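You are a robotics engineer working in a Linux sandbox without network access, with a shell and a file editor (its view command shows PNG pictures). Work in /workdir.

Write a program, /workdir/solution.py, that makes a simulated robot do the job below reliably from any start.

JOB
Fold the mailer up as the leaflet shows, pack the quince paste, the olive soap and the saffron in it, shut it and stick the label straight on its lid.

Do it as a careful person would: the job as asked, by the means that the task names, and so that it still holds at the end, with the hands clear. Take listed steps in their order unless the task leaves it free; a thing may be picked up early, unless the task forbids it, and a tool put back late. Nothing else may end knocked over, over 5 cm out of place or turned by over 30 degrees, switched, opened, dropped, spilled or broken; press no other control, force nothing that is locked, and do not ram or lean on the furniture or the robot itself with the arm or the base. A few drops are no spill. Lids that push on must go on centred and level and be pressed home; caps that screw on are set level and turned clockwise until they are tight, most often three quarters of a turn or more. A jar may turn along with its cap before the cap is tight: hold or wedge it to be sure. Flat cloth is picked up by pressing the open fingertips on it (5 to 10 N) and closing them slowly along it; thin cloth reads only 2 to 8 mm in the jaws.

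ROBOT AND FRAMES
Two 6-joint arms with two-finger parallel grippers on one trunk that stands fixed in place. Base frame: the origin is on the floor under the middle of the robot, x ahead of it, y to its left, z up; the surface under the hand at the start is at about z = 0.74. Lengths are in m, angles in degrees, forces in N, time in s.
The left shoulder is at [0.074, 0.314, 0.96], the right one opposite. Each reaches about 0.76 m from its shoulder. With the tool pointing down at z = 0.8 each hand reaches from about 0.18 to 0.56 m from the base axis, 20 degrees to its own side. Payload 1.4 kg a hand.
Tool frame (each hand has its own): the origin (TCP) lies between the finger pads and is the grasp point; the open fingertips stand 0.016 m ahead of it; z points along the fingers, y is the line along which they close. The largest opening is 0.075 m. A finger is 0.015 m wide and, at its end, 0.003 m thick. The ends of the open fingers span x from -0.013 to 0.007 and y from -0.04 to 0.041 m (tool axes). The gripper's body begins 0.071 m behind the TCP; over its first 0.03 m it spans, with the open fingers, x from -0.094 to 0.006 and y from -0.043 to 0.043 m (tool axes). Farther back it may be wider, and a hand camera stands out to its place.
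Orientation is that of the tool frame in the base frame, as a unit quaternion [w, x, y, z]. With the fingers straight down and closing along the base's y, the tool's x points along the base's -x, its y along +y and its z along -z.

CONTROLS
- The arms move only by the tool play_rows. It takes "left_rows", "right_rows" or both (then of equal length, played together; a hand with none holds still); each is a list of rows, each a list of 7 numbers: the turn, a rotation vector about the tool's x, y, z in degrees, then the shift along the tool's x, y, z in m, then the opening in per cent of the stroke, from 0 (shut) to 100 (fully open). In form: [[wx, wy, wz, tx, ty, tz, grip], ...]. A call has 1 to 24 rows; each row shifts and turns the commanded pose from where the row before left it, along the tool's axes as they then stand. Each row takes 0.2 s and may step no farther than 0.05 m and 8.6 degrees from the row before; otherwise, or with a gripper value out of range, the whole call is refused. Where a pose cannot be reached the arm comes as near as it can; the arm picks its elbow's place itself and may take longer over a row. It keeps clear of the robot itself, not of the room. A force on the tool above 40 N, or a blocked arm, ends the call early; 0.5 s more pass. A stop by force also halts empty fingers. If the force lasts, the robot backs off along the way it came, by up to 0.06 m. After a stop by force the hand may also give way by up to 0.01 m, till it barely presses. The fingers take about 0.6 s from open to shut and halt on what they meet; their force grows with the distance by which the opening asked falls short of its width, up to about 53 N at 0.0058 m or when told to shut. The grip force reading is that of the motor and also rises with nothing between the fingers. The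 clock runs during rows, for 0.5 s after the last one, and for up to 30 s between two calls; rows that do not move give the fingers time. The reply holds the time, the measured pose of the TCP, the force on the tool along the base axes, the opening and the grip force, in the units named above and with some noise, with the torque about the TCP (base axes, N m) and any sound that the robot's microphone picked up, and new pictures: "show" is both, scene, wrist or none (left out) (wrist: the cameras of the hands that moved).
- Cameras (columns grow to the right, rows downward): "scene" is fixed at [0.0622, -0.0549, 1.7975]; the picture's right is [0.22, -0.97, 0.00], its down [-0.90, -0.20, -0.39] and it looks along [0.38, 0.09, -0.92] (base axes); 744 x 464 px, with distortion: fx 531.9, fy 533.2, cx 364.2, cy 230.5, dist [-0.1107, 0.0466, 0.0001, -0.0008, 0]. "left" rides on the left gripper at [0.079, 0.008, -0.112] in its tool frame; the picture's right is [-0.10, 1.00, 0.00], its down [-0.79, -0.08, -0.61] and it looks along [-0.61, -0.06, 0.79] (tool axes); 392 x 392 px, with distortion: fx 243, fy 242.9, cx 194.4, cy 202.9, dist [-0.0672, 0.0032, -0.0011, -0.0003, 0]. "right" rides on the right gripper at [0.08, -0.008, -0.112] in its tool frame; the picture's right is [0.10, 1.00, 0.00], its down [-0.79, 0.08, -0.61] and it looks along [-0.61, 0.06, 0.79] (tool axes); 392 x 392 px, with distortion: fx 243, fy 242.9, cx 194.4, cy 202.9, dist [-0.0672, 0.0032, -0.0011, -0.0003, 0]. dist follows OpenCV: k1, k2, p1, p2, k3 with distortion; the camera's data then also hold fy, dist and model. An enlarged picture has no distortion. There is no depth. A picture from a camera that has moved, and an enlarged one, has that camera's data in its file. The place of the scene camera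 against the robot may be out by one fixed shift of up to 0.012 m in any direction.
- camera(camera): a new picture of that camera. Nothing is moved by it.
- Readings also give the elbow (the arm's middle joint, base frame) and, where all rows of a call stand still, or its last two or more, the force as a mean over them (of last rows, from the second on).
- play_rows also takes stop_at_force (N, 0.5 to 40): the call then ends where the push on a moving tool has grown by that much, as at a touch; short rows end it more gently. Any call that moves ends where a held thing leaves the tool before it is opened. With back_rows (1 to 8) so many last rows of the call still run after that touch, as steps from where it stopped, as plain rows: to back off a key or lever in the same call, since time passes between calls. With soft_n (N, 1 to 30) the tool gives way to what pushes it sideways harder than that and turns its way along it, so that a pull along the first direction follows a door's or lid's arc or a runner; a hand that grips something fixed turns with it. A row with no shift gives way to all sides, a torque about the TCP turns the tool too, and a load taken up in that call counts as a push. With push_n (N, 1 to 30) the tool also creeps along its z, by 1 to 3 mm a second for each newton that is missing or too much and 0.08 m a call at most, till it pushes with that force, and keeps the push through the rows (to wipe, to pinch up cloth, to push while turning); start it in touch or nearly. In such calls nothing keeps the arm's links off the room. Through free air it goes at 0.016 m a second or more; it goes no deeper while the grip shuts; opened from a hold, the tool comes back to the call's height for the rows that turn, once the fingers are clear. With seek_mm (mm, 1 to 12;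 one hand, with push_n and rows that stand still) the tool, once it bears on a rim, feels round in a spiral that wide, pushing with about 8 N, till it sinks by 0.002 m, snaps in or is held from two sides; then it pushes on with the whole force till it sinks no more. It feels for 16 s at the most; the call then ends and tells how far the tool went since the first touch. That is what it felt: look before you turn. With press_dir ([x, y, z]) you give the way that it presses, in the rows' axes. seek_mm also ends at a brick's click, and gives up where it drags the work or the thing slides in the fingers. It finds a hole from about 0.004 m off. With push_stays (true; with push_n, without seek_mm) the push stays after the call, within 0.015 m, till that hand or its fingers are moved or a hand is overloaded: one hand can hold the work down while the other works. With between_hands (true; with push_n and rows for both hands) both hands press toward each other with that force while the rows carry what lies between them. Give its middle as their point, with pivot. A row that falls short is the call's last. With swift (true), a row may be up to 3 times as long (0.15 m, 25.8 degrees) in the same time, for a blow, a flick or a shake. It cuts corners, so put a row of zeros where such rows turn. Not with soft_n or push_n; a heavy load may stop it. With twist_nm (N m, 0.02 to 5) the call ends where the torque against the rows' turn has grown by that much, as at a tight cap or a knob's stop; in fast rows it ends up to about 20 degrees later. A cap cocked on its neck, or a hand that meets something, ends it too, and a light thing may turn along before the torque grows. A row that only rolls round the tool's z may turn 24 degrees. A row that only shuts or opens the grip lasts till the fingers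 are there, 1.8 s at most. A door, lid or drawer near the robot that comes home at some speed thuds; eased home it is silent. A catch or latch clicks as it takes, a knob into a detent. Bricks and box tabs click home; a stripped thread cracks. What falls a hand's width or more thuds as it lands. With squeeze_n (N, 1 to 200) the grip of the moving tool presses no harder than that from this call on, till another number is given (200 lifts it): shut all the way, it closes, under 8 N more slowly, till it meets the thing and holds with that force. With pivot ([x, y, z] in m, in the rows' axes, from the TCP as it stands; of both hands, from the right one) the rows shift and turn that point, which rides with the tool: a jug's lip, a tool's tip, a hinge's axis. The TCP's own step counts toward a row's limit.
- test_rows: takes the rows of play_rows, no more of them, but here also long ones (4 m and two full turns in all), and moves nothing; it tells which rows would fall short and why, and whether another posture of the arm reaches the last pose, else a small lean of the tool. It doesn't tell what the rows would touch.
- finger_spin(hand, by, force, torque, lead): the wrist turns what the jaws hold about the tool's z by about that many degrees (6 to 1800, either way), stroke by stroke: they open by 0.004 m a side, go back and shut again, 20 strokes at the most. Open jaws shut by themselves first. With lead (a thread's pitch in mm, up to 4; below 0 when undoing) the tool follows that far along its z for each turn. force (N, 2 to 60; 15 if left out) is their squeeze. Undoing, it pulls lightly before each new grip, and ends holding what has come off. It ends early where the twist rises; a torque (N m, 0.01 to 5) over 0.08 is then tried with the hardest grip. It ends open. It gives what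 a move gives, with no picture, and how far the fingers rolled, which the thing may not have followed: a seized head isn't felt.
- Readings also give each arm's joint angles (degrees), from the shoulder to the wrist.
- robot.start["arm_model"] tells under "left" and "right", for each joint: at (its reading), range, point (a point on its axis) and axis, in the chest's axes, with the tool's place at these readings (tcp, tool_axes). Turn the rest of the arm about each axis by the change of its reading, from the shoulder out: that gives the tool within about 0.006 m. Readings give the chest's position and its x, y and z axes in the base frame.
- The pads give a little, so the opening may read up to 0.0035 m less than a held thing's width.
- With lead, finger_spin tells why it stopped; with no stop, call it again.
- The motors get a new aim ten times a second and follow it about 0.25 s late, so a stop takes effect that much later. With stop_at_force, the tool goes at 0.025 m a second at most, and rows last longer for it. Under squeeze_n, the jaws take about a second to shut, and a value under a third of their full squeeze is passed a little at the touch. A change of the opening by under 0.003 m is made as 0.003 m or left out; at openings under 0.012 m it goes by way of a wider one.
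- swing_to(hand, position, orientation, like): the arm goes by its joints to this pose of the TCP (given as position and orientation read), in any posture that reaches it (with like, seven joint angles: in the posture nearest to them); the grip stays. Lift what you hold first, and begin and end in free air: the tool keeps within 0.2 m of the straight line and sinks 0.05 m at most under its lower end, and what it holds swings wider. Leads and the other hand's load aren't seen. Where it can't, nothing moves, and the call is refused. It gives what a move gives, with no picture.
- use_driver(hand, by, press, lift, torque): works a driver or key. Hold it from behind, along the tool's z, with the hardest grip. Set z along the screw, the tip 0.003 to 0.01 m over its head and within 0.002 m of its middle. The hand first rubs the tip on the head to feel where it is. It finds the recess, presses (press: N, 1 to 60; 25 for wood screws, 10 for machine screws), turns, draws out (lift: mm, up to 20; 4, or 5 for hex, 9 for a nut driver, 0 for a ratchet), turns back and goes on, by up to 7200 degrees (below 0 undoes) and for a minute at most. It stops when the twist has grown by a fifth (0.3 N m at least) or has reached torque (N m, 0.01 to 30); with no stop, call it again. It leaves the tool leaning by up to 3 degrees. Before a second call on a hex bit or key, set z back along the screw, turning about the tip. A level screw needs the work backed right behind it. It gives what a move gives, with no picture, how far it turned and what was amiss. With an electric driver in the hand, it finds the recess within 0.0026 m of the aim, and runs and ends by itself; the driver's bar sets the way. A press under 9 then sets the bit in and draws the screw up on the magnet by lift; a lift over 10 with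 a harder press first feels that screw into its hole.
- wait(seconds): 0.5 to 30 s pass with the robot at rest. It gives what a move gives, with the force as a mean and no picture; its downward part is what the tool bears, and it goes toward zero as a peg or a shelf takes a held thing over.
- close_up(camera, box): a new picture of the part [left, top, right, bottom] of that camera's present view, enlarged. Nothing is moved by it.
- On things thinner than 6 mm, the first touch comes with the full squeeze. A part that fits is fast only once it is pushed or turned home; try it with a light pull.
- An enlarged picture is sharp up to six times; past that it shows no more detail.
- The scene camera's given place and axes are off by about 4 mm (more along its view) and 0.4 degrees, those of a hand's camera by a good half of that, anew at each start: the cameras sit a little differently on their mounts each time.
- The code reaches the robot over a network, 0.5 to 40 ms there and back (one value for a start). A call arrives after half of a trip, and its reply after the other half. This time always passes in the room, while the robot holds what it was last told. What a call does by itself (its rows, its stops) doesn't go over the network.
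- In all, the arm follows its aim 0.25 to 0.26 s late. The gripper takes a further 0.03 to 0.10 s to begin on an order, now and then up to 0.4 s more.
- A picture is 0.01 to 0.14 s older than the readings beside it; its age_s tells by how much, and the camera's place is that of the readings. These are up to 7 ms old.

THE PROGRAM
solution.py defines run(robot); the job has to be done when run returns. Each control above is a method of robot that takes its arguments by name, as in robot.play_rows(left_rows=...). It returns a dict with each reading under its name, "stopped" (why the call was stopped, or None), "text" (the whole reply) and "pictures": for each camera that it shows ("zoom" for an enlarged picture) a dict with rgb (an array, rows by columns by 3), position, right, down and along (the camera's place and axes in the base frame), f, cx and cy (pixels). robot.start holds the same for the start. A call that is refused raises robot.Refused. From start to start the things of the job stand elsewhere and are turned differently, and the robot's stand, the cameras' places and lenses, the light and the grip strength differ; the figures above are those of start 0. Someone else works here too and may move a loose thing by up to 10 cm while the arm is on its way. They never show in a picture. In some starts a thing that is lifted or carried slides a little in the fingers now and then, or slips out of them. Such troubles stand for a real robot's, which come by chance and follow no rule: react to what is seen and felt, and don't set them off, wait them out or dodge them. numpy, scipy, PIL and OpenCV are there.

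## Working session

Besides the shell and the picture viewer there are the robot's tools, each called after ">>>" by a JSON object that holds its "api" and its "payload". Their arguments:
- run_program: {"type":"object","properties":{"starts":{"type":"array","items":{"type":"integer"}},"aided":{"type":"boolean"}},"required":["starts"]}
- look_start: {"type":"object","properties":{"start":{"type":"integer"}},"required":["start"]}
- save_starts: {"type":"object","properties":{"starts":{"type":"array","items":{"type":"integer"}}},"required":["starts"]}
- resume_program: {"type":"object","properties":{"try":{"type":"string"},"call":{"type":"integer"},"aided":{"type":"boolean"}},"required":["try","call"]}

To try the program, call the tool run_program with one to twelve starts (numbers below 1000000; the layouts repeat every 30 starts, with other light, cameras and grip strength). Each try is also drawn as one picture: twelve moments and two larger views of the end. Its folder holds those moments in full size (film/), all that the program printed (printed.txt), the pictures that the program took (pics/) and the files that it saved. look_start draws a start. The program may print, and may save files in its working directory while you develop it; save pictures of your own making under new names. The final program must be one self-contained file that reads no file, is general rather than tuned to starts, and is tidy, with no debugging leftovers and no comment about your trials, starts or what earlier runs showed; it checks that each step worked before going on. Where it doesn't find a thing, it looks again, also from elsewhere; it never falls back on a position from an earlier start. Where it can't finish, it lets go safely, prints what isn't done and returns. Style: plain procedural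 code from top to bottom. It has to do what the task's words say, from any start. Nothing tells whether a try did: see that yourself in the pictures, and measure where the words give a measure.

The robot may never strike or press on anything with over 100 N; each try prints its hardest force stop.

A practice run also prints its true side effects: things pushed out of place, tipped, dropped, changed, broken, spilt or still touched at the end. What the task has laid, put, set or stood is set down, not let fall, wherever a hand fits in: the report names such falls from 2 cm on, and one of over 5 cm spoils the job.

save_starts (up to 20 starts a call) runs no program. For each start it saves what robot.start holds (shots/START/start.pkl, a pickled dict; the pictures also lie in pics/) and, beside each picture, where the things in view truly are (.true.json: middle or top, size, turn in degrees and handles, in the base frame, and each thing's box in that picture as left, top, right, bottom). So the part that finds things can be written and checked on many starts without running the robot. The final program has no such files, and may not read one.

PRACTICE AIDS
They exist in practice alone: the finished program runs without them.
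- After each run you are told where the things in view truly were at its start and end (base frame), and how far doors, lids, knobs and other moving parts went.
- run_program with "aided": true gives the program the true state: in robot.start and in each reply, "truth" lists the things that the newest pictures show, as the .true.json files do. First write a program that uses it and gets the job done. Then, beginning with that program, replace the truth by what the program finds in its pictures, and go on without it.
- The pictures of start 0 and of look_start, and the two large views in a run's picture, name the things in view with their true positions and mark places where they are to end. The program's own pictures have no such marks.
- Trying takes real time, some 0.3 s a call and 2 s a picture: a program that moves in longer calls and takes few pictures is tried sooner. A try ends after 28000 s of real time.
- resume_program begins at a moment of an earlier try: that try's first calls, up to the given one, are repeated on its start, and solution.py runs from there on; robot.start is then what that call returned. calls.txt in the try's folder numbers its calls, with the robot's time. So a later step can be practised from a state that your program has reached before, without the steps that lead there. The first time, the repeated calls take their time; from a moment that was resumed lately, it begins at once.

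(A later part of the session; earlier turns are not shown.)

```bash
cd /workdir; cat dev/base.py dev/model.py dev/motion.py
```

```text
import numpy as np
import cv2
from scipy.spatial.transform import Rotation, Slerp

TABLE = 0.74
HANDS = ("left", "right")
UP = np.array([0.0, 0.0, 1.0])
S = {}


def unit(v):
    v = np.asarray(v, float)
    return v / np.linalg.norm(v)


def rot(axis, deg):
    return Rotation.from_rotvec(unit(axis) * np.radians(deg)).as_matrix()


def rotvec(R):
    return np.degrees(Rotation.from_matrix(R).as_rotvec())


def frame(R, p):
    T = np.eye(4)
    T[:3, :3] = R
    T[:3, 3] = p
    return T


def apply(T, pts):
    return np.asarray(pts, float) @ T[:3, :3].T + T[:3, 3]


def read_pose(reply, hand):
    w, x, y, z = reply[hand + "_orientation"]
    return frame(Rotation.from_quat([x, y, z, w]).as_matrix(), reply[hand + "_position"])


def project(pic, pts):
    d = np.asarray(pts, float) - pic["position"]
    z = np.maximum(d @ pic["along"], 1e-3)
    x, y = d @ pic["right"] / z, d @ pic["down"] / z
    if "dist" in pic:
        k1, k2, p1, p2, k3 = pic["dist"]
        r2 = np.minimum(x * x + y * y, 2.5)
        k = 1 + r2 * (k1 + r2 * (k2 + r2 * k3))
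        x, y = (x * k + 2 * p1 * x * y + p2 * (r2 + 2 * x * x), y * k + p1 * (r2 + 2 * y * y) + 2 * p2 * x * y)
    return np.stack([pic["cx"] + pic["f"] * x, pic["cy"] + pic.get("fy", pic["f"]) * y], -1)


def rays(pic, px):
    px = np.asarray(px, float).reshape(-1, 2)
    K = np.array([[pic["f"], 0, pic["cx"]], [0, pic.get("fy", pic["f"]), pic["cy"]], [0, 0, 1]])
    n = cv2.undistortPoints(px[:, None], K, np.asarray(pic.get("dist", np.zeros(5)), float))[:, 0]
    return n[:, :1] * pic["right"] + n[:, 1:] * pic["down"] + pic["along"]


def on_plane(pic, px, z):
    d = rays(pic, px)
    return pic["position"] + d * ((z - pic["position"][2]) / d[:, 2:])


JOINTS = [0, 1, 3, 4, 5, 6]


def arm_setup(start):
    S["arm"] = {}
    for hand in HANDS:
        m = start["arm_model"][hand]
        chest = np.array(start["chest position"])
        S["arm"][hand] = dict(
            at=np.array(m["at"])[JOINTS], range=np.array(m["range"])[JOINTS],
            point=np.array(m["point"])[JOINTS] + chest, axis=np.array([unit(m["axis"][j]) for j in JOINTS]),
            tool=frame(Rotation.from_matrix(np.array(m["tool_axes"]).T).as_matrix(), np.array(m["tcp"]) + chest))


def chain(hand, q):
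    """Tool pose, joint points and joint axes at the joint angles q."""
    m = S["arm"][hand]
    turns = Rotation.from_rotvec(m["axis"] * np.radians(q - m["at"])[:, None]).as_matrix()
    T, points, axes = np.eye(4), [], []
    for R, p, a in zip(turns, m["point"], m["axis"]):
        points.append(T[:3, :3] @ p + T[:3, 3])
        axes.append(T[:3, :3] @ a)
        T = T @ frame(R, p - R @ p)
    return T @ m["tool"], np.array(points), np.array(axes)


def solve_joints(hand, T, q, steps=30):
    """Joint angles near q for the pose T, and how far they miss it (m)."""
    lo, hi = S["arm"][hand]["range"].T
    q = np.array(q, float)
    for _ in range(steps):
        now, points, axes = chain(hand, q)
        e = np.r_[T[:3, 3] - now[:3, 3], 0.15 * np.radians(rotvec(T[:3, :3] @ now[:3, :3].T))]
        if np.linalg.norm(e) < 1e-4:
            break
        J = np.vstack([np.cross(axes, now[:3, 3] - points).T, 0.15 * axes.T])
        dq = np.degrees(J.T @ np.linalg.solve(J @ J.T + 1e-4 * np.eye(6), e))
        q = np.clip(q + dq * min(1, 25 / np.abs(dq).max()), lo, hi)
    return q, np.linalg.norm(e)


def tool_axes(point, side):
    """Tool axes with the fingers along `point` and the camera's side towards `side`."""
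    z = unit(point)
    x = unit(np.asarray(side, float) - z * (z @ side))
    return np.column_stack([x, np.cross(z, x), z])
from base import *

CARD = 0.003


def mailer_panels():
    """name: (parent, point on the crease, crease axis, outline in the flat blank's frame)."""
    def both(half):
        return half + [(-x, y) for x, y in half[::-1]]
    panels = {
        "base": (None, None, None, both([(.0932, -.054), (.0932, .054)])),
        "front": ("base", (0, -.054), (-1, 0), both([(.004, -.1085), (.009, -.1122), (.0107, -.1183), (.09, -.1183), (.09, -.054)])),
        "back": ("base", (0, .054), (1, 0), both([(.09, .054), (.09, .119)])),
        "lid": ("back", (0, .119), (1, 0), both([(.0824, .119), (.0824, .2237)])),
        "tuck": ("lid", (0, .2237), (1, 0), both([(.0772, .2237), (.0772, .2605), (.074, .2716), (.0658, .2795), (.0547, .2826)])),
    }
    ear = [(.09, .0575), (.135, .0575), (.139, .0614), (.139, .1013), (.1144, .1155), (.09, .117)]
    wing = [(.0824, .1215), (.0946, .1234), (.107, .13), (.119, .141), (.129, .153), (.1377, .1657), (.1377, .1973), (.0824, .2167)]
    for s, side in ((1, "R"), (-1, "L")):
        for name, parent, x, outline in (
                ("fear", "front", .0897, [(x, -y) for x, y in ear[::-1]]), ("bear", "back", .0897, ear), ("wing", "lid", .082, wing),
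                ("outer", "base", .0932, [(.0932, -.054), (.0985, -.0555), (.158, -.0555), (.158, .0555), (.0985, .0555), (.0932, .054)]),
                ("top", "outer" + side, .1582, [(.158, -.0515), (.1652, -.0512), (.1652, .0512), (.158, .0515)]),
                ("inner", "top" + side, .1652, [(.1652, -.0512), (.227, -.048), (.227, .048), (.1652, .0512)])):
            panels[name + side] = (parent, (s * x, 0), (0, -s), [(s * x, y) for x, y in outline[::s]])
    return panels


PANELS = mailer_panels()


def panel_frames(M, angles):
    """Where each panel's flat-blank frame lies when the creases stand at these angles."""
    out = {"base": M}
    for name, (parent, point, axis, _) in PANELS.items():
        if parent:
            R, p = rot([*axis, 0], angles.get(name, 0.0)), np.array([*point, 0.0])
            out[name] = out[parent] @ frame(R, p - R @ p)
    return out


def flat_outline(step=0.005):
    """Points on the cut edge of the flat blank, with their outward normals."""
    polys = [np.array(p[3]) for p in PANELS.values()]
    slots = [np.array([(.084, .017), (.084, .04), (.0887, .04), (.0887, .017)])[::sx * sy] * (sx, sy) for sx in (1, -1) for sy in (1, -1)]
    pts, normals = [], []
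    for poly in polys:
        for a, b in zip(poly, np.roll(poly, -1, 0)):
            n = max(1, round(np.linalg.norm(b - a) / step))
            out = unit([b[1] - a[1], a[0] - b[0]])
            for t in (np.arange(n) + 0.5) / n:
                p = a + t * (b - a)
                if all(cv2.pointPolygonTest(q.astype(np.float32), tuple(p + d * out), False) < 0 for q in polys for d in (0.001, 0.005)):
                    pts.append([*p, CARD / 2])
                    normals.append([*out, 0])
    return np.array(pts), np.array(normals)
from model import *
import pickle, os

TIP = frame(np.eye(3), [0.0, 0.0, 0.016])
SINK = np.array([0.0, 0.0, -0.0015])
LAG = np.array([0.25, 1.0, 0.55, 0.6, 0.5, 0.45])
STIFF = np.radians([80.0, 80.0, 80.0, 10.0, 10.0, 10.0])
FLEX = np.array([0.05, 0.05, 0.06, 0.45, 0.9, 0.5])
SAG = np.array([0.0, 0.14, 0.08, 0.0, 0.0, 0.0])


def begin(robot):
    S["robot"], S["reply"] = robot, robot.start
    arm_setup(robot.start)
    S["cmd"] = {h: read_pose(robot.start, h) for h in HANDS}
    S["errors"] = {"scene": np.eye(4), "left": np.zeros(15), "right": np.zeros(15)}
    S["push"] = {h: np.zeros(3) for h in HANDS}
    S["contact"] = {h: np.zeros(3) for h in HANDS}
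    S["aim"] = {h: joints(h) for h in HANDS}
    S["way"] = {h: np.zeros(6) for h in HANDS}
    S["sent"] = {h: read_joints(h) for h in HANDS}
    S["grip"] = {h: 100.0 for h in HANDS}
    S["scene"] = {k: v for k, v in robot.start["pictures"]["scene"].items()}
    S["n"] = 0


def checkpoint():
    if S.get("dry"):
        return
    pickle.dump({k: v for k, v in S.items() if k not in ("robot", "shots")}, open(f"S{S['n']}.pkl", "wb"))
    print("checkpoint", S["n"])


def restore(robot, run, n):
    S.update(pickle.load(open(f"/workdir/runs/{run}/S{n}.pkl", "rb")))
    S["robot"] = robot


def call(name, **kw):
    if S.get("dry"):
        return {**S["reply"], "pictures": {"zoom": None, "left": None, "right": None}}
    r = getattr(S["robot"], name)(**kw)
    S["n"] += 1
    if "left_position" in r:
        S["reply"] = r
    if r.get("stopped"):
        print("call", S["n"], "stopped:", r["stopped"])
    if "truth" in r:
        S["truth"] = r["truth"]
    for k in r:
        if "sound" in k or "heard" in k:
            print("call", S["n"], k, r[k])
    return r


def read_joints(hand):
    return np.array(S["reply"][hand + "_joint angles"])[JOINTS]


def torques(hand, q, push=np.zeros(3), weight=0.0):
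    """Joint torques from the arm's weight and from what the fingertips push against."""
    T, points, axes = chain(hand, q)
    masses = np.array([0, 1.3, 1.0, 0.4, 0.4, 0.7])
    centres = np.array([points[0], points[1:3].mean(0), points[2:4].mean(0), points[3], points[4], apply(T, [-0.03, 0, -0.1])])
    moments = np.cumsum((masses[:, None] * centres)[::-1], 0)[::-1] - np.cumsum(masses[::-1])[::-1, None] * points
    return (axes * (np.cross(moments, -9.8 * weight * UP) - np.cross(apply(T @ TIP, S["contact"][hand]) - points, push))).sum(1)


def joints(hand):
    q = read_joints(hand)
    return q + S["errors"][hand][:6] + FLEX * torques(hand, q, S["push"][hand], 1.0)


def tip_at(hand, q):
    return frame(np.eye(3), S["errors"][hand][6:9] + SINK) @ chain(hand, q)[0] @ TIP


def pose(hand):
    return tip_at(hand, joints(hand))


def aimed(hand):
    return tip_at(hand, S["aim"][hand])


def tip_joints(hand, T, like):
    return solve_joints(hand, frame(np.eye(3), -S["errors"][hand][6:9] - SINK) @ T @ np.linalg.inv(TIP), like, 60)


def between(a, b, n):
    w = Rotation.from_matrix(a[:3, :3].T @ b[:3, :3]).as_rotvec()
    return [frame(a[:3, :3] @ Rotation.from_rotvec(w * t).as_matrix(), a[:3, 3] + t * (b[:3, 3] - a[:3, 3]))
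            for t in np.arange(1, n + 1) / n]


def steps_between(a, b, step, turn):
    return int(np.ceil(max(np.linalg.norm(b[:3, 3] - a[:3, 3]) / step, np.linalg.norm(rotvec(a[:3, :3].T @ b[:3, :3])) / turn, 1e-6)))


def by_joints(hand, q1, step=0.03, turn=6.5):
    q0, n = S["aim"][hand], 1
    while True:
        path = [q0 + (q1 - q0) * t for t in np.arange(n + 1) / n]
        poses = [tip_at(hand, q) for q in path]
        if all(steps_between(a, b, step, turn) == 1 for a, b in zip(poses, poses[1:])):
            return path[1:]
        n += 1


def best_joints(h, T):
    out = []
    for roll in (0, -80, 80):
        out.append(tip_joints(h, T, np.array([30, 40, 85, 30, 90, roll])))
        if out[-1][1] < 1e-3:
            break
    return min(out, key=lambda o: o[1])


SHORT = {"front wall": "front", "back wall": "back", "lid": "lid", "tuck flap": "tuck"}
for s_, n_ in (("L", "left"), ("R", "right")):
    for a_, b_ in (("front ear", "fear"), ("back ear", "bear"), ("lid wing", "wing"), ("outer wall", "outer"), ("wall top", "top"), ("inner wall", "inner")):
        SHORT[n_ + " " + a_] = b_ + s_


def true_state():
    ang, M = {}, None
    for t in S.get("truth", []):
        if "now" in t and t["name"][7:] in SHORT:
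            ang[SHORT[t["name"][7:]]] = t["now"]
        if t["name"] == "mailer":
            M = t
    return M, ang


def report(tag, *hands):
    if S.get("dry"):
        return print("--", tag)
    r = S["reply"]
    s = f"{S['n']} {tag}"
    for h in hands:
        T, A = pose(h), aimed(h)
        Mi = np.linalg.inv(S.get("M", np.eye(4)))
        s += f" |{h[0]} p{np.round(apply(Mi, T[:3, 3]) * 1000).astype(int).tolist()} e{np.round(Mi[:3, :3] @ (T[:3, 3] - A[:3, 3]) * 1000).astype(int).tolist()} F{np.round(Mi[:3, :3] @ r[h + '_ft_force']).astype(int).tolist()}"
    M, ang = true_state()
    if M: s += f" |M {[round(v * 1000) for v in M['centre']]} {M['yaw']:.0f} t{M['tilt']}"
    print(s, " ".join(f"{k}:{v:.0f}" for k, v in sorted(ang.items()) if abs(v) > 1.5))


def look(camera):
    return call("camera", camera=camera)["pictures"][camera]


def zoom(centre, size):
    pic = S["scene"]
    u, v = project(pic, centre)
    h = size / 2 * pic["f"] / ((np.asarray(centre) - pic["position"]) @ pic["along"])
    return call("close_up", camera="scene", box=[float(x) for x in (max(u - 1.6 * h, 0), max(v - h, 0), min(u + 1.6 * h, 744), min(v + h, 464))])["pictures"]["zoom"]


def at(p, point, side):
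    """Tip pose in the mailer's frame (z = 0 is the card's mid-plane)."""
    return S["M"] @ frame(tool_axes(point, side), p)


def sync():
    m, _ = true_state()
    if m: S["M"] = S["gauge"] @ frame(rot(UP, m["yaw"]), [m["centre"][0], m["centre"][1], 0.7415])
    S.setdefault("ang", {}).update(_)


def finger(T, y=0.0, x=0.0):
    """Tip pose that puts the point (x, y) of the fingers' end at T."""
    return T @ frame(np.eye(3), [-x, -y, 0])


def about(T, point, axis, deg):
    R = rot(S['M'][:3, :3] @ axis, deg)
    p = apply(S['M'], point)
    return frame(R, p - R @ p) @ T


def track(hand, way, step=0.008, turn=5.0):
    """Joint path through (tip pose, force in the mailer's frame) pairs."""
    q, T, f0, path = S["aim"][hand], aimed(hand), S["push"][hand], []
    for w in way:
        goal, f = w if isinstance(w, tuple) else (w, np.zeros(3))
        f = S["M"][:3, :3] @ np.asarray(f, float)
        n = max(steps_between(T, goal, step, turn), int(np.ceil(np.linalg.norm(f - f0) / 7)))
        for i, P in enumerate(between(T, goal, n)):
            q, miss = tip_joints(hand, P, q)
            if miss > 1e-3 or q[2] < 22:
                raise ValueError(("UNREACHABLE", hand, round(miss, 4), q.round()))
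            push = f0 + (f - f0) * (i + 1) / n
            give = np.linalg.norm((chain(hand, q - torques(hand, q, push) / STIFF)[0] - chain(hand, q)[0])[:3, 3])
            path.append((q, push * min(1, S.get("cap", 0.09) / (give + 1e-9))))
        T, f0 = goal, f
    return path


def drive(paths, grip=None, hold=0, **kw):
    for h, g in (grip or {}).items():
        paths.setdefault(h, [(S["aim"][h], S["push"][h])])
        S["grip"][h] = float(np.clip(g, 0, 100))
    n = max(len(p) for p in paths.values()) + hold
    if S.get("dry"):
        return S["dry"](paths, n)
    for i in range(0, n, 24):
        rows = {}
        for h, p in paths.items():
            rows[h + "_rows"] = []
            for k in range(i, min(i + 24, n)):
                q, f = p[min(k, len(p) - 1)]
                sent = q - S["errors"][h][:6] - FLEX * torques(h, q, f, 1.0) - torques(h, q, f) / STIFF
                S["way"][h] = np.clip(S["way"][h] + (sent - S["sent"][h]) / 0.15, -1, 1)
                T = chain(h, sent - SAG + LAG * S["way"][h])[0]
                d = np.linalg.inv(S["cmd"][h]) @ T
                w, t = rotvec(d[:3, :3]), d[:3, 3]
                w, t = w * min(1, 8.5 / (np.linalg.norm(w) + 1e-9)), t * min(1, 0.049 / (np.linalg.norm(t) + 1e-9))
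                rows[h + "_rows"].append([*map(float, w), *map(float, t), float(S["grip"][h])])
                S["cmd"][h] = S["cmd"][h] @ frame(Rotation.from_rotvec(np.radians(w)).as_matrix(), t)
                S["aim"][h], S["push"][h], S["sent"][h] = q, f, sent
        r = call("play_rows", **rows, **kw)
        if r["stopped"] or "out of reach" in r["text"]:
            if not r["stopped"]: print("SHORT", S["n"], [v for k, v in r.items() if "out of reach" in k])
            if S.get("strict", True): raise ValueError("stopped")
            for h in paths:
                S["cmd"][h], S["push"][h], S["sent"][h] = read_pose(r, h), np.zeros(3), read_joints(h)
                S["aim"][h] = joints(h)
            break
    return r


def go(left=None, right=None, step=0.008, turn=5.0, **kw):
    return drive({h: track(h, w if isinstance(w, list) else [w], step, turn) for h, w in (("left", left), ("right", right)) if w is not None}, **kw)


def fly(left=None, right=None, **kw):
    """Joint-space moves through the given tip poses."""
    paths = {}
    for h, way in (("left", left), ("right", right)):
        if way is None:
            continue
        keep, paths[h] = S["aim"][h], []
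        for T in way if isinstance(way, list) else [way]:
            q, miss = best_joints(h, T)
            if miss > 1e-3: raise ValueError(("UNREACHABLE fly", h, miss, q.round()))
            paths[h] += [(p, np.zeros(3)) for p in by_joints(h, q, 0.04, 7.5)]
            S["aim"][h] = q
        S["aim"][h] = keep
    return drive(paths, **kw)


def shifted(T, d):
    return frame(np.eye(3), S["M"][:3, :3] @ d) @ T


def back_off(T, d):
    return T @ frame(np.eye(3), [0, 0, -d])


def dump():
    pickle.dump(S.get("shots", []), open("shots.pkl", "wb"))


def resync(hand):
    """Makes the robot's commanded pose the one on record again."""
    T = S["cmd"][hand]
    x, y, z, w = Rotation.from_matrix(T[:3, :3]).as_quat()
    call("swing_to", hand=hand, position=T[:3, 3].tolist(), orientation=[w, x, y, z], like=S["reply"][hand + "_joint angles"])
```

```bash
cd /workdir; cat dev/ops.py
```

```text
from motion import *
I4=np.eye(4)
SIGN={'left':-1,'right':1}
OTHER={'left':'right','right':'left'}
def subtree(name):
    return [name]+[k for c,p in PANELS.items() if p[0]==name for k in subtree(c)]
def expect(name=None,**goal):
    """dry runs: which panels move in the next call"""
    S['ang'].update(S.get('goal',{})); S['goal']=goal; S['moving']=subtree(name) if name else ()
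def on(panel,ang,pt): return apply(panel_frames(I4,{**S['ang'],**ang})[panel],pt)
def normal(panel,ang): return panel_frames(I4,{**S['ang'],**ang})[panel][:3,2]
def look_at(p=(0,0,0.03),size=0.3):
    if not S.get('dry'): zoom(apply(S['M'],p),size); sync()
def home(hand): return frame(tool_axes([0.15,SIGN[hand]*0.3,-1],[-1,0,0]),[0.32,-SIGN[hand]*0.30+0.06,0.93])
def lying(x, y, yaw): return frame(rot(UP, yaw), [x, y, TABLE + CARD / 2])
def yaw_of(T): return np.degrees(np.arctan2(T[1, 0], T[0, 0]))
def raised(T,z): return frame(np.eye(3),z*UP)@T

def lowest(R): return np.array([0.006 if R[2,0]<0 else -0.008,-0.003*np.sign(R[2,1]),0])
def drag(goal,force=8):
    M0=S['M']; turn=(yaw_of(goal)-yaw_of(M0)+180)%360-180
    places=[M0]+between(M0,goal,8); way={}; down={}
    for h in HANDS:
        spot=M0[:3,:3].T@rot(UP,-turn/2+12)@[0,-0.095*SIGN[h],0.0015]
        pts=np.array([apply(M,spot) for M in places]); out=pts[:,:2]-[0.06,-0.3*SIGN[h]]
        lean=max(0.1,3*(np.linalg.norm(out,axis=1).max()-0.44))
        R=tool_axes(lean*np.r_[unit(out.mean(0)),0]+[0,0.1*SIGN[h],-1],[-1,0,0])
        T=[frame(R,p-R@lowest(R)) for p in pts]; down[h]=T[0]
        way[h]=[(b,M0[:3,:3].T@(0.55*force*unit(b[:3,3]-a[:3,3]+1e-9))-force*UP) for a,b in zip(T,T[1:])]
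    fly(**{h:raised(down[h],0.04) for h in HANDS},grip={h:0 for h in HANDS})
    go(**{h:[down[h],(down[h],[0,0,-force])] for h in HANDS}); report('drag down',*HANDS)
    go(**way,step=0.012,hold=2); report('dragged',*HANDS)
    go(**{h:[aimed(h),raised(aimed(h),0.04)] for h in HANDS},step=0.02); S['M']=goal

def press(hand,p,P,side,force=20,via=(0,-0.02,0.06)):
    T=at([*p,0.0015],P,side); R=tool_axes(P,side)
    low=[0.006 if R[2,0]<0 else -0.008,-0.003*np.sign(R[2,1])]
    T=finger(T,x=low[0],y=low[1])
    fly(**{hand:shifted(T,via)},grip={hand:0})
    go(**{hand:[shifted(T,[0,0,0.01]),T,(shifted(T,[0,0,-0.001]),[0,0,-force])]},step=0.015); report('press',hand)
def unpress(hand,via=(0,-0.02,0.07)):
    T=aimed(hand)
    go(**{hand:[T,shifted(T,[0,0,0.012]),shifted(T,via)]},step=0.025)

def touch(T,force):
    return [raised(T,0.005),raised(T,0.001),raised(T,-0.002),(raised(T,-0.002),-UP),(raised(T,-0.002),-force*UP)]
def fingertip(hand): return apply(np.linalg.inv(S['M'])@pose(hand),S['contact'][hand])
def lift(hand,angles,edge,side,lean=14,inward=14,load=4,gap=0.03,slant=0.0):
    first,last=list(angles)[0],list(angles)[-1]; other=OTHER[hand]
    _,point,axis,_=PANELS[first]
    a=np.array([*axis,0.]); u=np.cross(UP,a); E=np.array([*edge,0.]); p=E-u*(u@(E-[*point,0]))
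    R=tool_axes(-u*np.tan(np.radians(lean))-UP+slant*np.abs(a),side); near=np.sign(R[:,1]@u)*(gap/2); low=lowest(R)[0] if slant else -0.001
    T=lambda q: finger(S['M']@frame(R,q),x=low,y=near)
    S['contact'][hand]=np.array([low,near,0])
    H,F=aimed(other),S['M'][:3,:3].T@S['push'][other]
    fly(**{hand:T(E+0.008*u+0.04*UP)},grip={hand:gap/0.00075})
    for attempt in range(3):
        go(**{hand:touch(T(E+0.008*u),3)})
        B=T(E-0.0015*UP); go(**{hand:[(B,-3*UP-2*u),(B,-5*UP-inward/2*u),(B,-5*UP-inward*u)]+[(B,f*UP-inward*u) for f in (-5,-3.5,-2,-1,0)],other:[(H,F),(H,F),(H,F+0.2*inward*u),(H,F+0.4*inward*u)]},step=0.004); report(first+' edge',hand)
        def arc(k):
            q=on(last,{n:k*v for n,v in angles.items()},E); r=unit(q-p)
            return T(q-0.0015*UP),load*np.interp(k,[0,0.1,0.5],[0,0.5,1])*np.cross(a,r)-inward*(1 if attempt==0 else np.interp(k,[0.3,1],[0.8,0.4]))*r
        expect(first,**angles)
        go(**{hand:[arc(b) for b in np.linspace(0,1,21)[1:]]},hold=4); report(first+' up',hand)
        W=arc(1)[0]; held=S.get('dry') or u@(fingertip(hand)-on(last,angles,E))>-0.012
        expect(first,**{n:v*0.35 for n,v in angles.items()})
        go(**{hand:[W,shifted(W,0.012*u+0.004*UP),T(E+0.012*u+0.04*UP)],other:[(H,F)]},step=0.02); expect()
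        if held: break
    S['contact'][hand]=np.zeros(3)
    return held

def back_wall(top=150):
    X=0.02; a=np.array([1.,0,0]); C=np.array([X,0.054,0])
    def polar(rho,phi,F,inward=0,steep=0.55):
        r=rot(a,phi)@[0,1,0]; t=np.cross(a,r)
        return at(C+rho*r,[0.4,-0.75,-steep],[-1,0,0]),F*t-inward*r
    fly(left=shifted(polar(0.245,1.2,0)[0],[0,0,0.04]),grip={'left':0})
    go(left=[polar(0.24,1.5,0)[0],polar(0.22,1.6,0)[0]],step=0.008); report('under tuck','left')
    for keys,ang in ((((0.218,4,0.5,0.5),(0.216,12,1.2,1,0.4),(0.21,25,1.3,1,0.25),(0.2,42,1.3,1,0.15)),dict(back=26,lid=16,tuck=35)),
                     (((0.16,42,1.6,0.5,0.15),(0.12,40,2,0.5,0.15)),dict(back=28,lid=20,tuck=25)),
                     (((0.08,36,2.5,1,0.17),(0.054,31,3,1,0.22)),dict(back=34,lid=16,tuck=25)),
                     (((0.054,45,4,1,0.22),(0.054,60,4.5,1,0.3)),dict(back=65,lid=5,tuck=25)),
                     (((0.054,80,4.5,1,0.4),(0.054,100,4.5,1,0.55)),dict(back=105,lid=5))):
        expect('back',**ang); go(left=[polar(*k) for k in keys],step=0.01); report('back','left','right')
    expect('back',back=135); go(left=[polar(0.055,b,4.5,1,0.8) for b in (115,125,132)],step=0.006); report('back','left','right')
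    expect('back',back=149); H=aimed('right')
    go(left=[polar(0.055,138,8,1,0.8),polar(0.055,top-5,14,1,0.8)],right=(H,[0,0,-6]),step=0.004,hold=3); report('back','left','right')
    look_at(); call('wait',seconds=2); report('held','left')
    expect('back',back=87); go(left=[polar(0.055,b,f,0,0.7) for b,f in ((140,4),(125,2),(110,1),(95,0),(80,0),(70,0))],step=0.012); expect()
    go(left=back_off(aimed('left'),0.08),step=0.03)

def roll(hand,name,along,length,side,lean=0.0,angle=55,squeeze=12,inward=1,down=22,tilt=0.05,turn=4):
    _,point,axis,_=PANELS[name]
    a=np.array([*axis,0.]); u=np.cross(UP,a); e=np.abs(a); p=np.array([*point,0.])+along*e
    P=lean*e-UP-tilt*u
    R=tool_axes(P,side); low=lowest(R)[0] if lean else -0.001
    T=lambda gap,z: finger(at(p+u*(gap/2-0.0005)+z*UP,P,side),x=low)
    wide=min(length+0.011,0.075); inner=-np.sign(R[:,1]@u)
    fly(**{hand:T(wide-0.007,0.03)},grip={hand:wide/0.00075})
    S['contact'][hand]=np.array([low,0,0])
    go(**{hand:touch(T(wide-0.007,0.002),12)}); report(name+' down',hand)
    B=T(length,0)
    S['contact'][hand]=np.array([low,inner*length/4,0])
    r=go(**{hand:[(B,-14*UP)]},grip={hand:0},squeeze_n=8,hold=2); g0=r[hand+'_opening']
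    r=go(**{hand:[(B,-down*UP-inward*u)]},squeeze_n=squeeze,hold=2); g1=r[hand+'_opening']
    S['contact'][hand]=np.array([low,inner*(length/2+0.002),0])
    expect(name,**{name:angle})
    load=lambda b: np.interp(b,[20,45],[1,0.55])*(-down*UP-inward*u)
    go(**{hand:[(about(B,p-0.002*u,a,b),load(b)) for b in (0,3,6,9,12,14)]})
    r=go(**{hand:[(about(B,p-0.002*u,a,b),load(b)) for b in (14,14,17,20,23,26,30,*np.linspace(35,angle,4))]},squeeze_n=18,hold=3); report(name+' rolled',hand); print('  gap',g0,g1,r[hand+'_opening'],r[hand+'_grasp_force'])
    held=r[hand+'_opening']>length-0.009
    if not S.get('dry'): look_at(p,0.2); report('held')
    expect(name,**{name:20})
    go(**{hand:[about(T(length+0.008,0.003),p,a,angle)]},grip={hand:100},squeeze_n=200,hold=1); S['contact'][hand]=np.zeros(3)
    fly(**{hand:about(T(length+0.008,0.05),p,a,angle/2)}); expect()
    return held

def pinch(hand,x=0.055,lean=0.6,wall=92):
    """Takes hold of the front wall."""
    s=SIGN[hand]; side=[s,0,0]
    def grasp(b):
        F=panel_frames(I4,{'front':b})['front']
        return F@frame(tool_axes([-s*lean,1,0],side),[s*x,-0.054-0.036,0])
    G=S['M']@grasp(S['ang']['front'])
    fly(**{hand:shifted(G,[0,-0.007,0.06])},grip={hand:45})
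    go(**{hand:G},step=0.015); r=go(**{hand:G},grip={hand:0},squeeze_n=200,hold=1); print('  gap',r[hand+'_opening'])
    S['held']=(hand,grasp(S['ang']['front']),grasp(wall)); S['ang']['front']=wall
def move(goal,rise=0.01,down=8):
    hand,loose,firm=S['held']; M=S['M']
    way=[raised(P@loose,rise) for P in [M]+between(M,goal,8)]
    S['carrying']=True
    go(**{hand:[aimed(hand)]+way+[goal@loose,(goal@firm,-down*UP)]},step=0.015,turn=6,hold=1); S['M']=goal; S['carrying']=False; report('moved',hand)
def let_go():
    hand,loose,firm=S['held']
    go(**{hand:S['M']@firm}); go(**{hand:aimed(hand)},grip={hand:35},hold=1); go(**{hand:raised(aimed(hand),0.06)},step=0.025)

def front_wall(top=148):
    spot=(0.05,-0.108); side=[-1,0,0]; b0=S['ang']['front']; steep,flat=(0.1,0.57,-0.82),(0.1,0.75,-0.66)
    way=sweep('front',spot,[(b0,0,steep),(b0+20,3.5,steep),(70,4.5,steep)],side,6); T=way[0][0]
    fly(right=shifted(T,[0,-0.015,0.05]),grip={'right':0})
    go(right=[shifted(T,[0,-0.014,0]),T],step=0.012); report('under front','right')
    expect('front',front=70); go(right=way); report('front','left','right')
    expect('front',front=133); go(right=sweep('front',spot,[(70,4.5,steep),(133,4.5,flat)],side)); report('front','left','right')
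    expect('front',front=top); H=aimed('left')
    go(right=sweep('front',spot,[(133,4.5,flat),(140,9,flat),(top,18,flat)],side,4),left=(H,[0,0,-10]),hold=3); report('front','left','right')
    look_at(); call('wait',seconds=3); report('held','right')
    expect('front',front=87); go(right=sweep('front',spot,[(top,14,flat),(138,4,flat),(100,0,flat),(65,0,flat)],side,15),step=0.012); expect()
    go(right=back_off(aimed('right'),0.07),step=0.03)

FINGERS=np.array([(x,y,-d) for d in np.arange(0,0.07,0.002) for x in np.linspace(0.006,-0.008-0.67*d,5) for y in np.array([-1,1])*np.interp(d,[0,0.03,0.07],[0.003,0.007,0.022])])
def against(name,ang,spot,R):
    """Tip pose whose shut fingers just touch the panel's outer face at spot, and the face's inward normal."""
    F=panel_frames(I4,{**S['ang'],**ang})[name]
    pts=FINGERS@(F[:3,:3].T@R).T+[*spot,0]; poly=np.float32(PANELS[name][3])
    depth=max(p[2] for p in pts if cv2.pointPolygonTest(poly,(p[0],p[1]),False)>=0)+CARD/2
    return S['M']@frame(R,apply(F,[*spot,-depth])),F[:3,2]
def sweep(name,spot,keys,side,step=8):
    """keys: (angle, force, pointing)"""
    rows=np.array([[a,f,*p] for a,f,p in keys],float); way=[]
    for a,b in zip(rows,rows[1:]):
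        for k in np.linspace(a,b,int(abs(b[0]-a[0])/step)+2)[bool(way):]:
            T,n=against(name,{name:k[0]},spot,tool_axes(k[2:],side)); way.append((T,k[1]*n))
    return way
def standby(hand): return at([SIGN[hand]*0.24,-0.07,0.15],[-SIGN[hand]*0.4,0.15,-1],[0,-1,0])
def hold_base(hand,force=12,y=0.0):
    s=SIGN[hand]; press(hand,(s*0.045,y),[-s*0.55,0.2,-0.8],[0,-1,0],force)

def ear(hand,wall,top=152):
    s=SIGN[hand]; name=wall[0]+'ear'+hand[0].upper(); side=[0,-1,0]
    if wall=='back':
        spot=(s*0.127,0.079); keys=[(-30,0,(-s*.7,0,-.62)),(-10,0,(-s*.7,0,-.62)),(20,2,(-s*.7,0,-.62)),(45,2.3,(-s*.7,.1,-.65)),(90,2.3,(-s*.55,.4,-.75)),(top,2.3,(-s*.4,.52,-.78))]
    else:
        P=(-s*.55,.1,-.82); side=[s,0,0]; spot=(s*0.127,-0.087); keys=[(-30,0,P),(-10,0,P),(20,2,P),(90,2.3,P),(top,2.3,P)]
    way=sweep(name,spot,keys,side); T=way[0][0]
    fly(**{hand:shifted(back_off(T,0.04),[s*0.02,0,0.03])},grip={hand:0}); go(**{hand:T},step=0.02)
    for part,a in ((way[:len(way)//2],None),(way[len(way)//2:],top)):
        expect(name,**{name:a or 70}); go(**{hand:part},step=0.01); report(name,*HANDS)
    call('wait',seconds=3); look_at(); report('held',hand)
    expect(name,**{name:88}); go(**{hand:sweep(name,spot,[keys[-1],(110,0.5,keys[-2][2]),(65,0,keys[-2][2])],side,15)},step=0.015); expect()
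    go(**{hand:back_off(aimed(hand),0.06)},step=0.03)

def side_wall(hand):
    s=SIGN[hand]; n=hand[0].upper(); holder,loose,firm=S['held']; side=[0,-1,0]; Y=-0.012; M=S['M']
    def tip(x,z,lean,F=(0,0),gap=0.0):
        R=tool_axes([-s*np.sin(np.radians(lean)),0.25,-np.cos(np.radians(lean))],side); inner=-np.sign(R[0,1])*s
        return finger(M@frame(R,[s*x,Y,z]),y=inner*gap/2),np.array([s*F[0],0,F[1]])
    def polar(cx,cz,rho,phi,lean,F,gap=0.0):
        c,d=np.cos(np.radians(phi)),np.sin(np.radians(phi))
        return tip(cx+rho*c,cz+rho*d,lean,(-F*d,F*c),gap)
    fly(**{hand:tip(0.255,0.065,48)[0]},grip={hand:0})
    go(**{holder:[M@loose,raised(M@loose,0.095)]},step=0.015,hold=1); report('lifted',*HANDS)
    go(**{hand:tip(0.205,0.065,48)},step=0.015)
    expect('outer'+n,**{'outer'+n:27,'top'+n:8,'inner'+n:8})
    go(**{hand:[tip(0.205,0.065,48,(0,0.5)),tip(0.198,0.065,48,(0,1)),tip(0.19,0.065,48,(-0.5,1.2)),tip(0.19,0.065,48,(-0.5,1.2))],holder:[raised(M@loose,0.075),(raised(M@loose,0.06),-UP),(M@loose,-2*UP),(M@firm,-10*UP)]}); report('under',*HANDS)
    for keys,ang in (([polar(0.093,0,0.113,p,l,1.5) for p,l in ((35,48),(50,48))],(38,12,12)),
                     ([polar(0.093,0,0.108,p,l,1.6) for p,l in ((65,48),(80,45),(95,40))],(75,20,20)),
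                     ([polar(0.088,0.068,0.05,p,l,2.8) for p,l in ((115,35),(135,28),(155,20),(170,15))],(88,42,42))):
        expect('outer'+n,**dict(zip(('outer'+n,'top'+n,'inner'+n),ang))); go(**{hand:keys},step=0.01); report('side',*HANDS)
    look_at()
    gap=0.066; T,F=polar(0.088,0.068,0.05,170,10,2.8,gap); S['contact'][hand]=np.array([0,-np.sign((M[:3,:3].T@T[:3,1])[0])*s*gap/2,0])
    for g in np.linspace(0,gap,6)[1:]:
        go(**{hand:polar(0.088,0.068,0.05,172,10,2.8,g)},grip={hand:g/0.00075})
    report('opened',*HANDS)
    expect('outer'+n,**{'outer'+n:88,'top'+n:65,'inner'+n:65})
    go(**{hand:[tip(0.04,0.06,5,(0,-3),gap),tip(0.042,0.04,0,(0.5,-3),gap),tip(0.042,0.028,0,(1,-2),gap)]},step=0.006); report('down',*HANDS); look_at()
    S['contact'][hand]=np.zeros(3); expect('outer'+n,**{'outer'+n:90,'top'+n:90,'inner'+n:90})
    for g in np.linspace(gap,0.016,6)[1:]:
        go(**{hand:tip(0.0975-g,0.028,0,(0,-2),g)},grip={hand:g/0.00075}); report('closing',hand)
    r=go(**{hand:tip(0.0895,0.028,0,(0,-2))},grip={hand:0},squeeze_n=25,hold=2); look_at(); report('squeezed',*HANDS); print('  gap',r[hand+'_opening'])
    go(**{hand:tip(0.0895,0.028,0)},grip={hand:45},squeeze_n=200,hold=1); go(**{hand:tip(0.0895,0.1,10)},step=0.025); expect()
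def walls():
    fly(left=home('left'))
    roll('left','front',-0.045,0.0643,[-1,0,0]); sync()
    roll('left','tuck',0,0.0589,[-1,0,0]); fly(left=home('left'),right=home('right')); look_at((0,0.1,0),0.4); report('rest'); checkpoint()
    if S.get('dry'): S['ang'].update(front=24,tuck=25)
    press('right',(-0.04,-0.03),[0.45,0.7,-0.63],[-1,0,0],14)
    back_wall(); unpress('right'); fly(left=at([-0.1,0.2,0.27],[0.5,-0.2,-.8],[-1,0,0]),right=home('right')); look_at(size=0.4); report('rest'); checkpoint()
    if S.get('dry'): S['ang'].update(back=79,lid=0,tuck=21)
    fly(left=at([-0.1,-0.01,0.24],[0.5,0,-.8],[-1,0,0]))
    press('left',(-0.035,0.018),[0.4,0.08,-0.85],[-1,0,0],22)
    front_wall(); unpress('left',(0,-0.02,0.1)); fly(right=home('right')); look_at(); report('rest')
    if S.get('dry'): S['ang'].update(front=82)
    pinch('left',0.045,0.35); move(lying(0.435,0.13,-100)); let_go(); look_at(); report('rest'); checkpoint()
```

```bash
cd /workdir; cat dev/vision.py; cat dev/tools.py dev/dry.py
```

```text
from motion import *
from scipy.optimize import least_squares

OUTLINE, OUTWARD = flat_outline()


def small_move(x):
    return frame(Rotation.from_rotvec(x[:3]).as_matrix(), x[3:6])


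def lying(x, y, yaw):
    return frame(rot(UP, yaw), [x, y, TABLE + CARD / 2])


def yaw_of(T):
    return np.degrees(np.arctan2(T[1, 0], T[0, 0]))


def camera_frame(pic):
    return frame(Rotation.from_matrix(np.column_stack([pic["right"], pic["down"], pic["along"]])).as_matrix(), pic["position"])


def placed(pic, C):
    return {**pic, "right": C[:3, 0], "down": C[:3, 1], "along": C[:3, 2], "position": C[:3, 3]}


def snapshot(camera, box=None):
    """A new picture, with its camera put where the calibration says it stood."""
    if box is None:
        pic = call("camera", camera=camera)["pictures"][camera]
    else:
        pic = call("close_up", camera=camera, box=[float(v) for v in box])["pictures"]["zoom"]
    shot = {k: np.array(v) if isinstance(v, (list, tuple)) else v for k, v in pic.items()}
    shot.update(camera=camera, given=camera_frame(shot), log=np.log(cv2.GaussianBlur(np.float32(shot["rgb"]), (0, 0), 0.7) + 4))
    if camera in HANDS:
        shot["read"] = read_joints(camera)
        shot["mount"] = np.linalg.inv(read_pose(S["reply"], camera) @ TIP) @ shot["given"]
        shot = placed(shot, pose(camera) @ shot["mount"] @ small_move(S["errors"][camera][9:]))
    else:
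        shot = placed(shot, S["errors"]["scene"] @ shot["given"])
    S.setdefault("shots", []).append(({k: v for k, v in shot.items() if k != "log"}, S.get("truth"), {h: joints(h) for h in HANDS}, S["n"], S.get("M"), dict(S["grip"])))
    return shot


def scene_of(points, margin=0.02):
    """An enlarged scene picture that just holds these points."""
    whole = S["scene"]
    px = project(whole, points)
    size = np.array(whole["rgb"].shape[1::-1], float)
    middle = (px.min(0) + px.max(0)) / 2
    half = size / 2 * np.clip(((np.ptp(px, axis=0) + 2 * margin * whole["f"]) / size).max(), 1 / 6, 1)
    middle = np.clip(middle, half, size - half)
    return snapshot("scene", np.r_[middle - half, middle + half])


def sample(image, px):
    px = np.asarray(px, np.float32)
    flat = px.reshape(-1, px.shape[-2], 2)
    out = cv2.remap(image, flat[..., 0], flat[..., 1], cv2.INTER_LINEAR, borderValue=(np.nan,) * 3)
    return out.reshape(px.shape[:-1] + image.shape[2:])


def from_above(pic, centre, half, z, cell):
    """Log colours of the plane z on a grid whose columns run along x and rows along y."""
    ticks = np.arange(-half, half + cell / 2, cell)
    x, y = np.meshgrid(centre[0] + ticks, centre[1] + ticks)
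    grid = np.stack([x, y, 0 * x + z], -1)
    ahead = (grid - pic["position"]) @ pic["along"] > 0.02
    return np.where(ahead[..., None], sample(pic["log"], project(pic, grid)), np.nan), grid


def warmth(log):
    return log[..., 0] - log[..., 2]


def blank_mask(yaw, half, cell):
    n = round(half / cell)
    mask = np.zeros((2 * n + 1, 2 * n + 1), np.uint8)
    for panel in PANELS.values():
        poly = np.array(panel[3]) @ rot(UP, yaw)[:2, :2].T / cell + n
        cv2.fillPoly(mask, [np.int32(np.round(poly * 16))], 1, shift=4)
    return mask


def match_blank(pic, centre, reach, yaws, cell=0.004):
    """The best place of the flat blank within reach of centre, its score, and the warmth of card and table."""
    log, grid = from_above(pic, centre, 0.32 + reach, TABLE + CARD, cell)
    warm = warmth(log)
    lit = np.isfinite(warm) & (np.nan_to_num(log[..., 0]) > np.nanpercentile(log[..., 0], 75) - 1.0)
    counts, edges = np.histogram(warm[lit], np.arange(-0.5, 2.5, 0.02))
    counts = cv2.GaussianBlur(np.float32(counts)[None], (0, 0), 2)[0]
    peaks = [edges[i] + 0.01 for i in range(1, len(counts) - 1) if counts[i] == counts[max(i - 5, 0):i + 6].max() > 0.04 * counts.max()]
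    best = (-1.0, None, None)
    for card in peaks:
        like = np.where(lit, np.exp(-((warm - card) / 0.13) ** 2), 0)
        table = np.where(lit, np.clip((warm - card - 0.12) / 0.12, 0, 1), 0)
        if table.sum() < 0.1 * lit.sum():
            continue
        for yaw in yaws:
            inside = blank_mask(yaw, 0.32, cell)
            ring = cv2.dilate(inside, np.ones((13, 13), np.uint8)) - inside
            score = cv2.matchTemplate(np.float32(like - table), np.float32(inside) - ring, cv2.TM_CCORR) / (inside.sum() + ring.sum())
            row, col = np.unravel_index(score.argmax(), score.shape)
            if score.max() > best[0]:
                n = inside.shape[0] // 2
                best = (score.max(), lying(*grid[row + n, col + n, :2], yaw), card)
    return best


def outline_edges(pic, M, card, span):
    """Where the blank's cut edge shows within span pixels of its place: points, pixel normals and pixels."""
    px = project(pic, apply(M, OUTLINE))
    along = project(pic, apply(M, OUTLINE + 0.001 * np.cross(UP, OUTWARD))) - px
    normal = along[:, ::-1] * [-1, 1] / (np.linalg.norm(along, axis=1)[:, None] + 1e-9)
    steps = np.arange(-span - 2, span + 2.01, 0.5)
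    log = sample(pic["log"], px[:, None] + steps[None, :, None] * normal[:, None])
    warm, lit = warmth(log), log[..., 0] > np.percentile(pic["log"][..., 0], 75) - 1.0
    like = np.exp(-((warm - card) / 0.16) ** 2) * lit
    score = np.nan_to_num(np.clip(like[:, :-6] - like[:, 6:], 0, 1) * (warm[:, 6:] > warm[:, :-6]) * lit[:, 6:])
    weight = score ** 4 * (np.abs(np.arange(score.shape[1]) - score.argmax(1)[:, None]) < 5)
    shift = weight @ steps[3:-3] / (weight.sum(1) + 1e-9)
    seen = (score.max(1) > 0.4) & ((apply(M, OUTLINE) - pic["position"]) @ pic["along"] > 0.05)
    return OUTLINE[seen], normal[seen], (px + shift[:, None] * normal)[seen]


def misfit(pic, M, edges):
    points, normal, px = edges
    return ((project(pic, apply(M, points)) - px) * normal).sum(1)


def fit_blank(pic, M, card, spans, tilt):
    """The blank's pose refined on its outline; tilt is how far the camera's attitude may be out (rad)."""
    x, prior = np.zeros(6), np.array([tilt, tilt, 0.2, 0.05, 0.05, 0.2 * tilt])
    for span in spans:
        edges = outline_edges(pic, M @ small_move(x), card, span)
        if len(edges[0]) < 40:
            return M, 0.0
        x = least_squares(lambda x: np.r_[misfit(pic, M @ small_move(x), edges), x / prior], x,
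                          loss="cauchy", f_scale=max(span / 6, 0.6), x_scale=prior).x
    close = np.abs(misfit(pic, M @ small_move(x), edges)) < 1.2
    shown = sample(pic["log"], project(pic, apply(M @ small_move(x), OUTLINE))[None])[0, :, 0] > np.percentile(pic["log"][..., 0], 75) - 0.8
    return (M @ small_move(x), close.sum() / max(shown.sum(), 80))


FINGERTIPS = np.array([(0.006, 0.0393, -0.0003), (0.006, -0.0393, -0.0003)])
ARM_PRIOR = np.r_[[3.0] * 6, [0.015] * 3, [0.004] * 3, 0.0015, 0.0015, 0.0025]


def fingertip_pixels(pictures, expected):
    """The open fingers' ends in a hand's pictures, where they alone stay dark."""
    grey = np.percentile([p["rgb"][..., 0] for p in pictures], 75, axis=0).astype(np.float32)
    found = []
    for u, v in expected:
        patch = cv2.resize(cv2.getRectSubPix(grey, (41, 41), (float(u), float(v) + 6)), None, fx=4, fy=4)
        dark, light = np.percentile(patch, [5, 70])
        _, parts = cv2.connectedComponents(np.uint8(patch < (dark + light) / 2))
        rows, cols = np.nonzero(parts == np.bincount(parts[-1], minlength=2)[1:].argmax() + 1)
        if light < 1.8 * dark or not len(rows) or rows.min() == 0:
            return None
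        found.append((u + (cols[rows < rows.min() + 12].mean() - 81.5) / 4, v + 6 + (rows.min() - 81.5) / 4))
    return np.array(found)


def calibrate(hand, sightings):
    """Fits the arm's joint zeros, its base's shift and its camera's mount to the blank's sightings."""
    first = sightings[0][0]
    tips = fingertip_pixels([s[0] for s in sightings], project(placed(first, first["mount"]), FINGERTIPS))
    flexed = [pic["read"] + FLEX * torques(hand, pic["read"], weight=1.0) for pic, _, _ in sightings]

    def residuals(x):
        out = [x / ARM_PRIOR]
        for q, (pic, seen, M) in zip(flexed, sightings):
            C = frame(np.eye(3), x[6:9]) @ chain(hand, q + x[:6])[0] @ TIP @ pic["mount"] @ small_move(x[9:])
            D = np.linalg.inv(M) @ C @ np.linalg.inv(camera_frame(pic)) @ seen
            out += [D[:3, 3] / 0.001, rotvec(D[:3, :3]) / 0.25]
        if tips is not None:
            out.append(np.ravel(project(placed(first, first["mount"] @ small_move(x[9:])), FINGERTIPS) - tips) / 0.7)
        return np.concatenate(out)
    fit = least_squares(residuals, S["errors"][hand], x_scale=ARM_PRIOR)
    S["aim"][hand] = S["aim"][hand] + fit.x[:6] - S["errors"][hand][:6]
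    S["errors"][hand] = fit.x
    return np.abs(fit.fun[15:15 + 6 * len(sightings)]).reshape(-1, 6).max(1)


def parked(hand):
    s = 1 if hand == "left" else -1
    return frame(tool_axes([0.1, 0.15 * s, -1], [-1, -s, 0]), [0.22, 0.48 * s, 0.97])


def viewing(hand, target, lean, roll):
    """Tip pose from which the hand's camera sees the target; lean is outward and inward of the arm's line."""
    s = 1 if hand == "left" else -1
    out = np.r_[target[:2] - [0.06, 0.3 * s], 0]
    far = max(0.0, 2.6 * (np.linalg.norm(out) - 0.42))
    R = tool_axes((lean[0] + far) * unit(out) - lean[1] * s * np.cross(UP, unit(out)) - UP, rot(UP, -s * roll) @ -out)
    return frame(R, target - R @ (np.array([0.08, 0, -0.128]) + 0.39 * np.array([-0.4, 0, 0.92])))


VIEWS = [((0.1, 0.0), 0), ((0.35, 0.4), 60), ((0.45, 0.0), -70), ((0.1, 0.5), 15), ((0.5, -0.1), 75), ((0.3, 0.3), -40)]


def sight(hand, views):
    sightings = S["sightings"][hand]
    for lean, roll in views:
        T = viewing(hand, apply(S["M"], [0, 0.03, 0]), lean, roll)
        if best_joints(hand, T)[1] > 1e-3: print('no view', hand, lean, roll); continue
        fly(**{hand: T}, grip={hand: 100}, hold=1)
        pic = snapshot(hand)
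        score, M, card = match_blank(pic, S["M"][:2, 3], 0.06 if len(sightings) < 2 else 0.02, yaw_of(S["M"]) + np.arange(-9, 10, 3))
        seen, share = fit_blank(pic, M, card, (24, 16, 10, 6, 3, 3), 0.08) if M is not None else (None, 0)
        print(round(share, 2), end=' ')
        if share > 0.6:
            sightings.append(({k: v for k, v in pic.items() if k != "log"}, seen, S["M"]))
            worst = calibrate(hand, sightings)
            if worst.max() > 5:
                print('dropped', worst)
                sightings.pop(worst.argmax())
                worst = calibrate(hand, sightings)
    e = S["errors"][hand]
    print(hand, worst, e[:6], e[6:9] * 1000, np.degrees(e[9:12]), e[12:] * 1000)
    fly(**{hand: parked(hand)})


def survey():
    S["scene"] = {k: np.array(v) if isinstance(v, (list, tuple)) else v for k, v in S["scene"].items()}
    fly(left=parked("left"), right=parked("right"), hold=1)
    pic = scene_of(np.array([(x, y, TABLE) for x in (0.15, 0.78) for y in (-0.3, 0.45)]), 0)
    score, M, card = match_blank(pic, (0.43, 0.08), 0.2, range(0, 360, 6))
    pic = scene_of(apply(M, OUTLINE))
    seen, share = fit_blank(pic, M, card, (16, 8, 4, 3), 0.01)
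    S["M"] = lying(*seen[:2, 3], yaw_of(seen))
    S["errors"]["scene"] = S["M"] @ np.linalg.inv(seen)
    S["card"] = card
    S["sightings"] = {h: [] for h in HANDS}
    np.set_printoptions(precision=1, suppress=True, linewidth=200)
    print("M", round(score, 2), round(share, 2), S["M"][:3, 3] * 1000, round(yaw_of(S["M"]), 1), "seen z", round(seen[2, 3] * 1000, 1))
    m, _ = true_state()
    if m: S["gauge"] = S["M"] @ np.linalg.inv(lying(*m["centre"][:2], m["yaw"]))
    for hand in HANDS:
        sight(hand, VIEWS[:3])


def refind():
    pic = scene_of(apply(S["M"], OUTLINE), 0.04)
    score, M, card = match_blank(pic, S["M"][:2, 3], 0.04, yaw_of(S["M"]) + np.arange(-12, 13, 3))
    seen, share = fit_blank(pic, M, card, (16, 8, 4, 3), 0.002)
    S["M"] = lying(*seen[:2, 3], yaw_of(seen))
    m, _ = true_state()
    print("refound", round(share, 2), S["M"][:2, 3] * 1000, round(yaw_of(S["M"]), 1), m and (S["gauge"] @ lying(*m["centre"][:2], m["yaw"]))[:2, 3] * 1000, m and m["yaw"])
import json, numpy as np, cv2
from PIL import Image
def load(path):
    p=json.load(open(path.replace('.png','')+'.json'))
    for k in ('position','right','down','along','dist'):
        if k in p: p[k]=np.array(p[k],float)
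    p['rgb']=np.array(Image.open(path.replace('.png','')+'.png').convert('RGB'))
    return p
def sheet(ims,cols,out='/tmp/z.png',scale=1.0,labels=None):
    ims=[np.array(Image.open(i).convert('RGB')) if isinstance(i,str) else i for i in ims]
    if scale!=1: ims=[cv2.resize(i,None,fx=scale,fy=scale,interpolation=cv2.INTER_AREA if scale<1 else cv2.INTER_CUBIC) for i in ims]
    h=max(i.shape[0] for i in ims); w=max(i.shape[1] for i in ims)
    rows=-(-len(ims)//cols)
    W=np.zeros((h*rows,w*cols,3),np.uint8)
    for j,i in enumerate(ims):
        if i.ndim==2: i=np.dstack([i]*3)
        y,x=(j//cols)*h,(j%cols)*w
        W[y:y+i.shape[0],x:x+i.shape[1]]=i
        if labels: cv2.putText(W,str(labels[j]),(x+4,y+16),0,0.55,(0,255,255),2 if w>500 else 1)
    Image.fromarray(W).save(out)
"""python3 dev/dry.py x y yaw [function ...]: runs steps of dev/ops.py without a robot and prints near misses."""
import sys; sys.path.insert(0,'/workdir/dev')
from view import *
import types, re
def setup(x,y,yaw,ang={}):
    st=pickle.load(open('/workdir/shots/28/start.pkl','rb'))
    begin(types.SimpleNamespace(start=st)); S['M']=frame(rot(UP,yaw),[x,y,0.7415]); S['ang']=dict(ang); S['rows']=0; S['pics']=[]
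    for h,s in (('left',1),('right',-1)): S['aim'][h]=best_joints(h,frame(tool_axes(-UP,[-1,0,0]),[0.28,0.36*s,0.97]))[0]
    def dry(paths,n):
        worst={}; S['rows']+=n+2.5; moving=S.get('moving',())
        for k in sorted(set(range(0,n,3))|{n-1}):
            for h,p in paths.items(): S['aim'][h],S['push'][h]=p[min(k,len(p)-1)]
            if moving and k<n-1: 
                ang=dict(S['ang'])
            else: ang={**S['ang'],**S.get('goal',{})}
            for w in '' if S.get('carrying') else clear(S['aim'],S['M'],ang,{h:S['grip'][h]*0.00075 for h in HANDS},limit=0.004).split():
                a,d=w.split(':')
                if moving and k<n-1 and a.split('/')[1] in moving: continue
                worst[a]=min(worst.get(a,99),int(d))
        lim=[f'{h[0]}:{np.array([q for q,_ in p])[:,j].min():.0f}..{np.array([q for q,_ in p])[:,j].max():.0f}(J{j})' for h,p in paths.items() for j in range(6) if any(q[j]<S['arm'][h]['range'][j][0]+(28 if j==2 else 8) or q[j]>S['arm'][h]['range'][j][1]-8 for q,_ in p)]
        if worst or lim: print(f'   [{n} rows]',' '.join(f'{a}:{d}' for a,d in worst.items()),*lim)
        return S['reply']
    S['dry']=dry
def snap():
    S['pics'].append(draw(S['aim'],S['M'],{**S['ang'],**S.get('goal',{})},{h:S['grip'][h]*0.00075 for h in HANDS}))
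    Image.fromarray(np.vstack(S['pics'])).save('/tmp/z.png')
```

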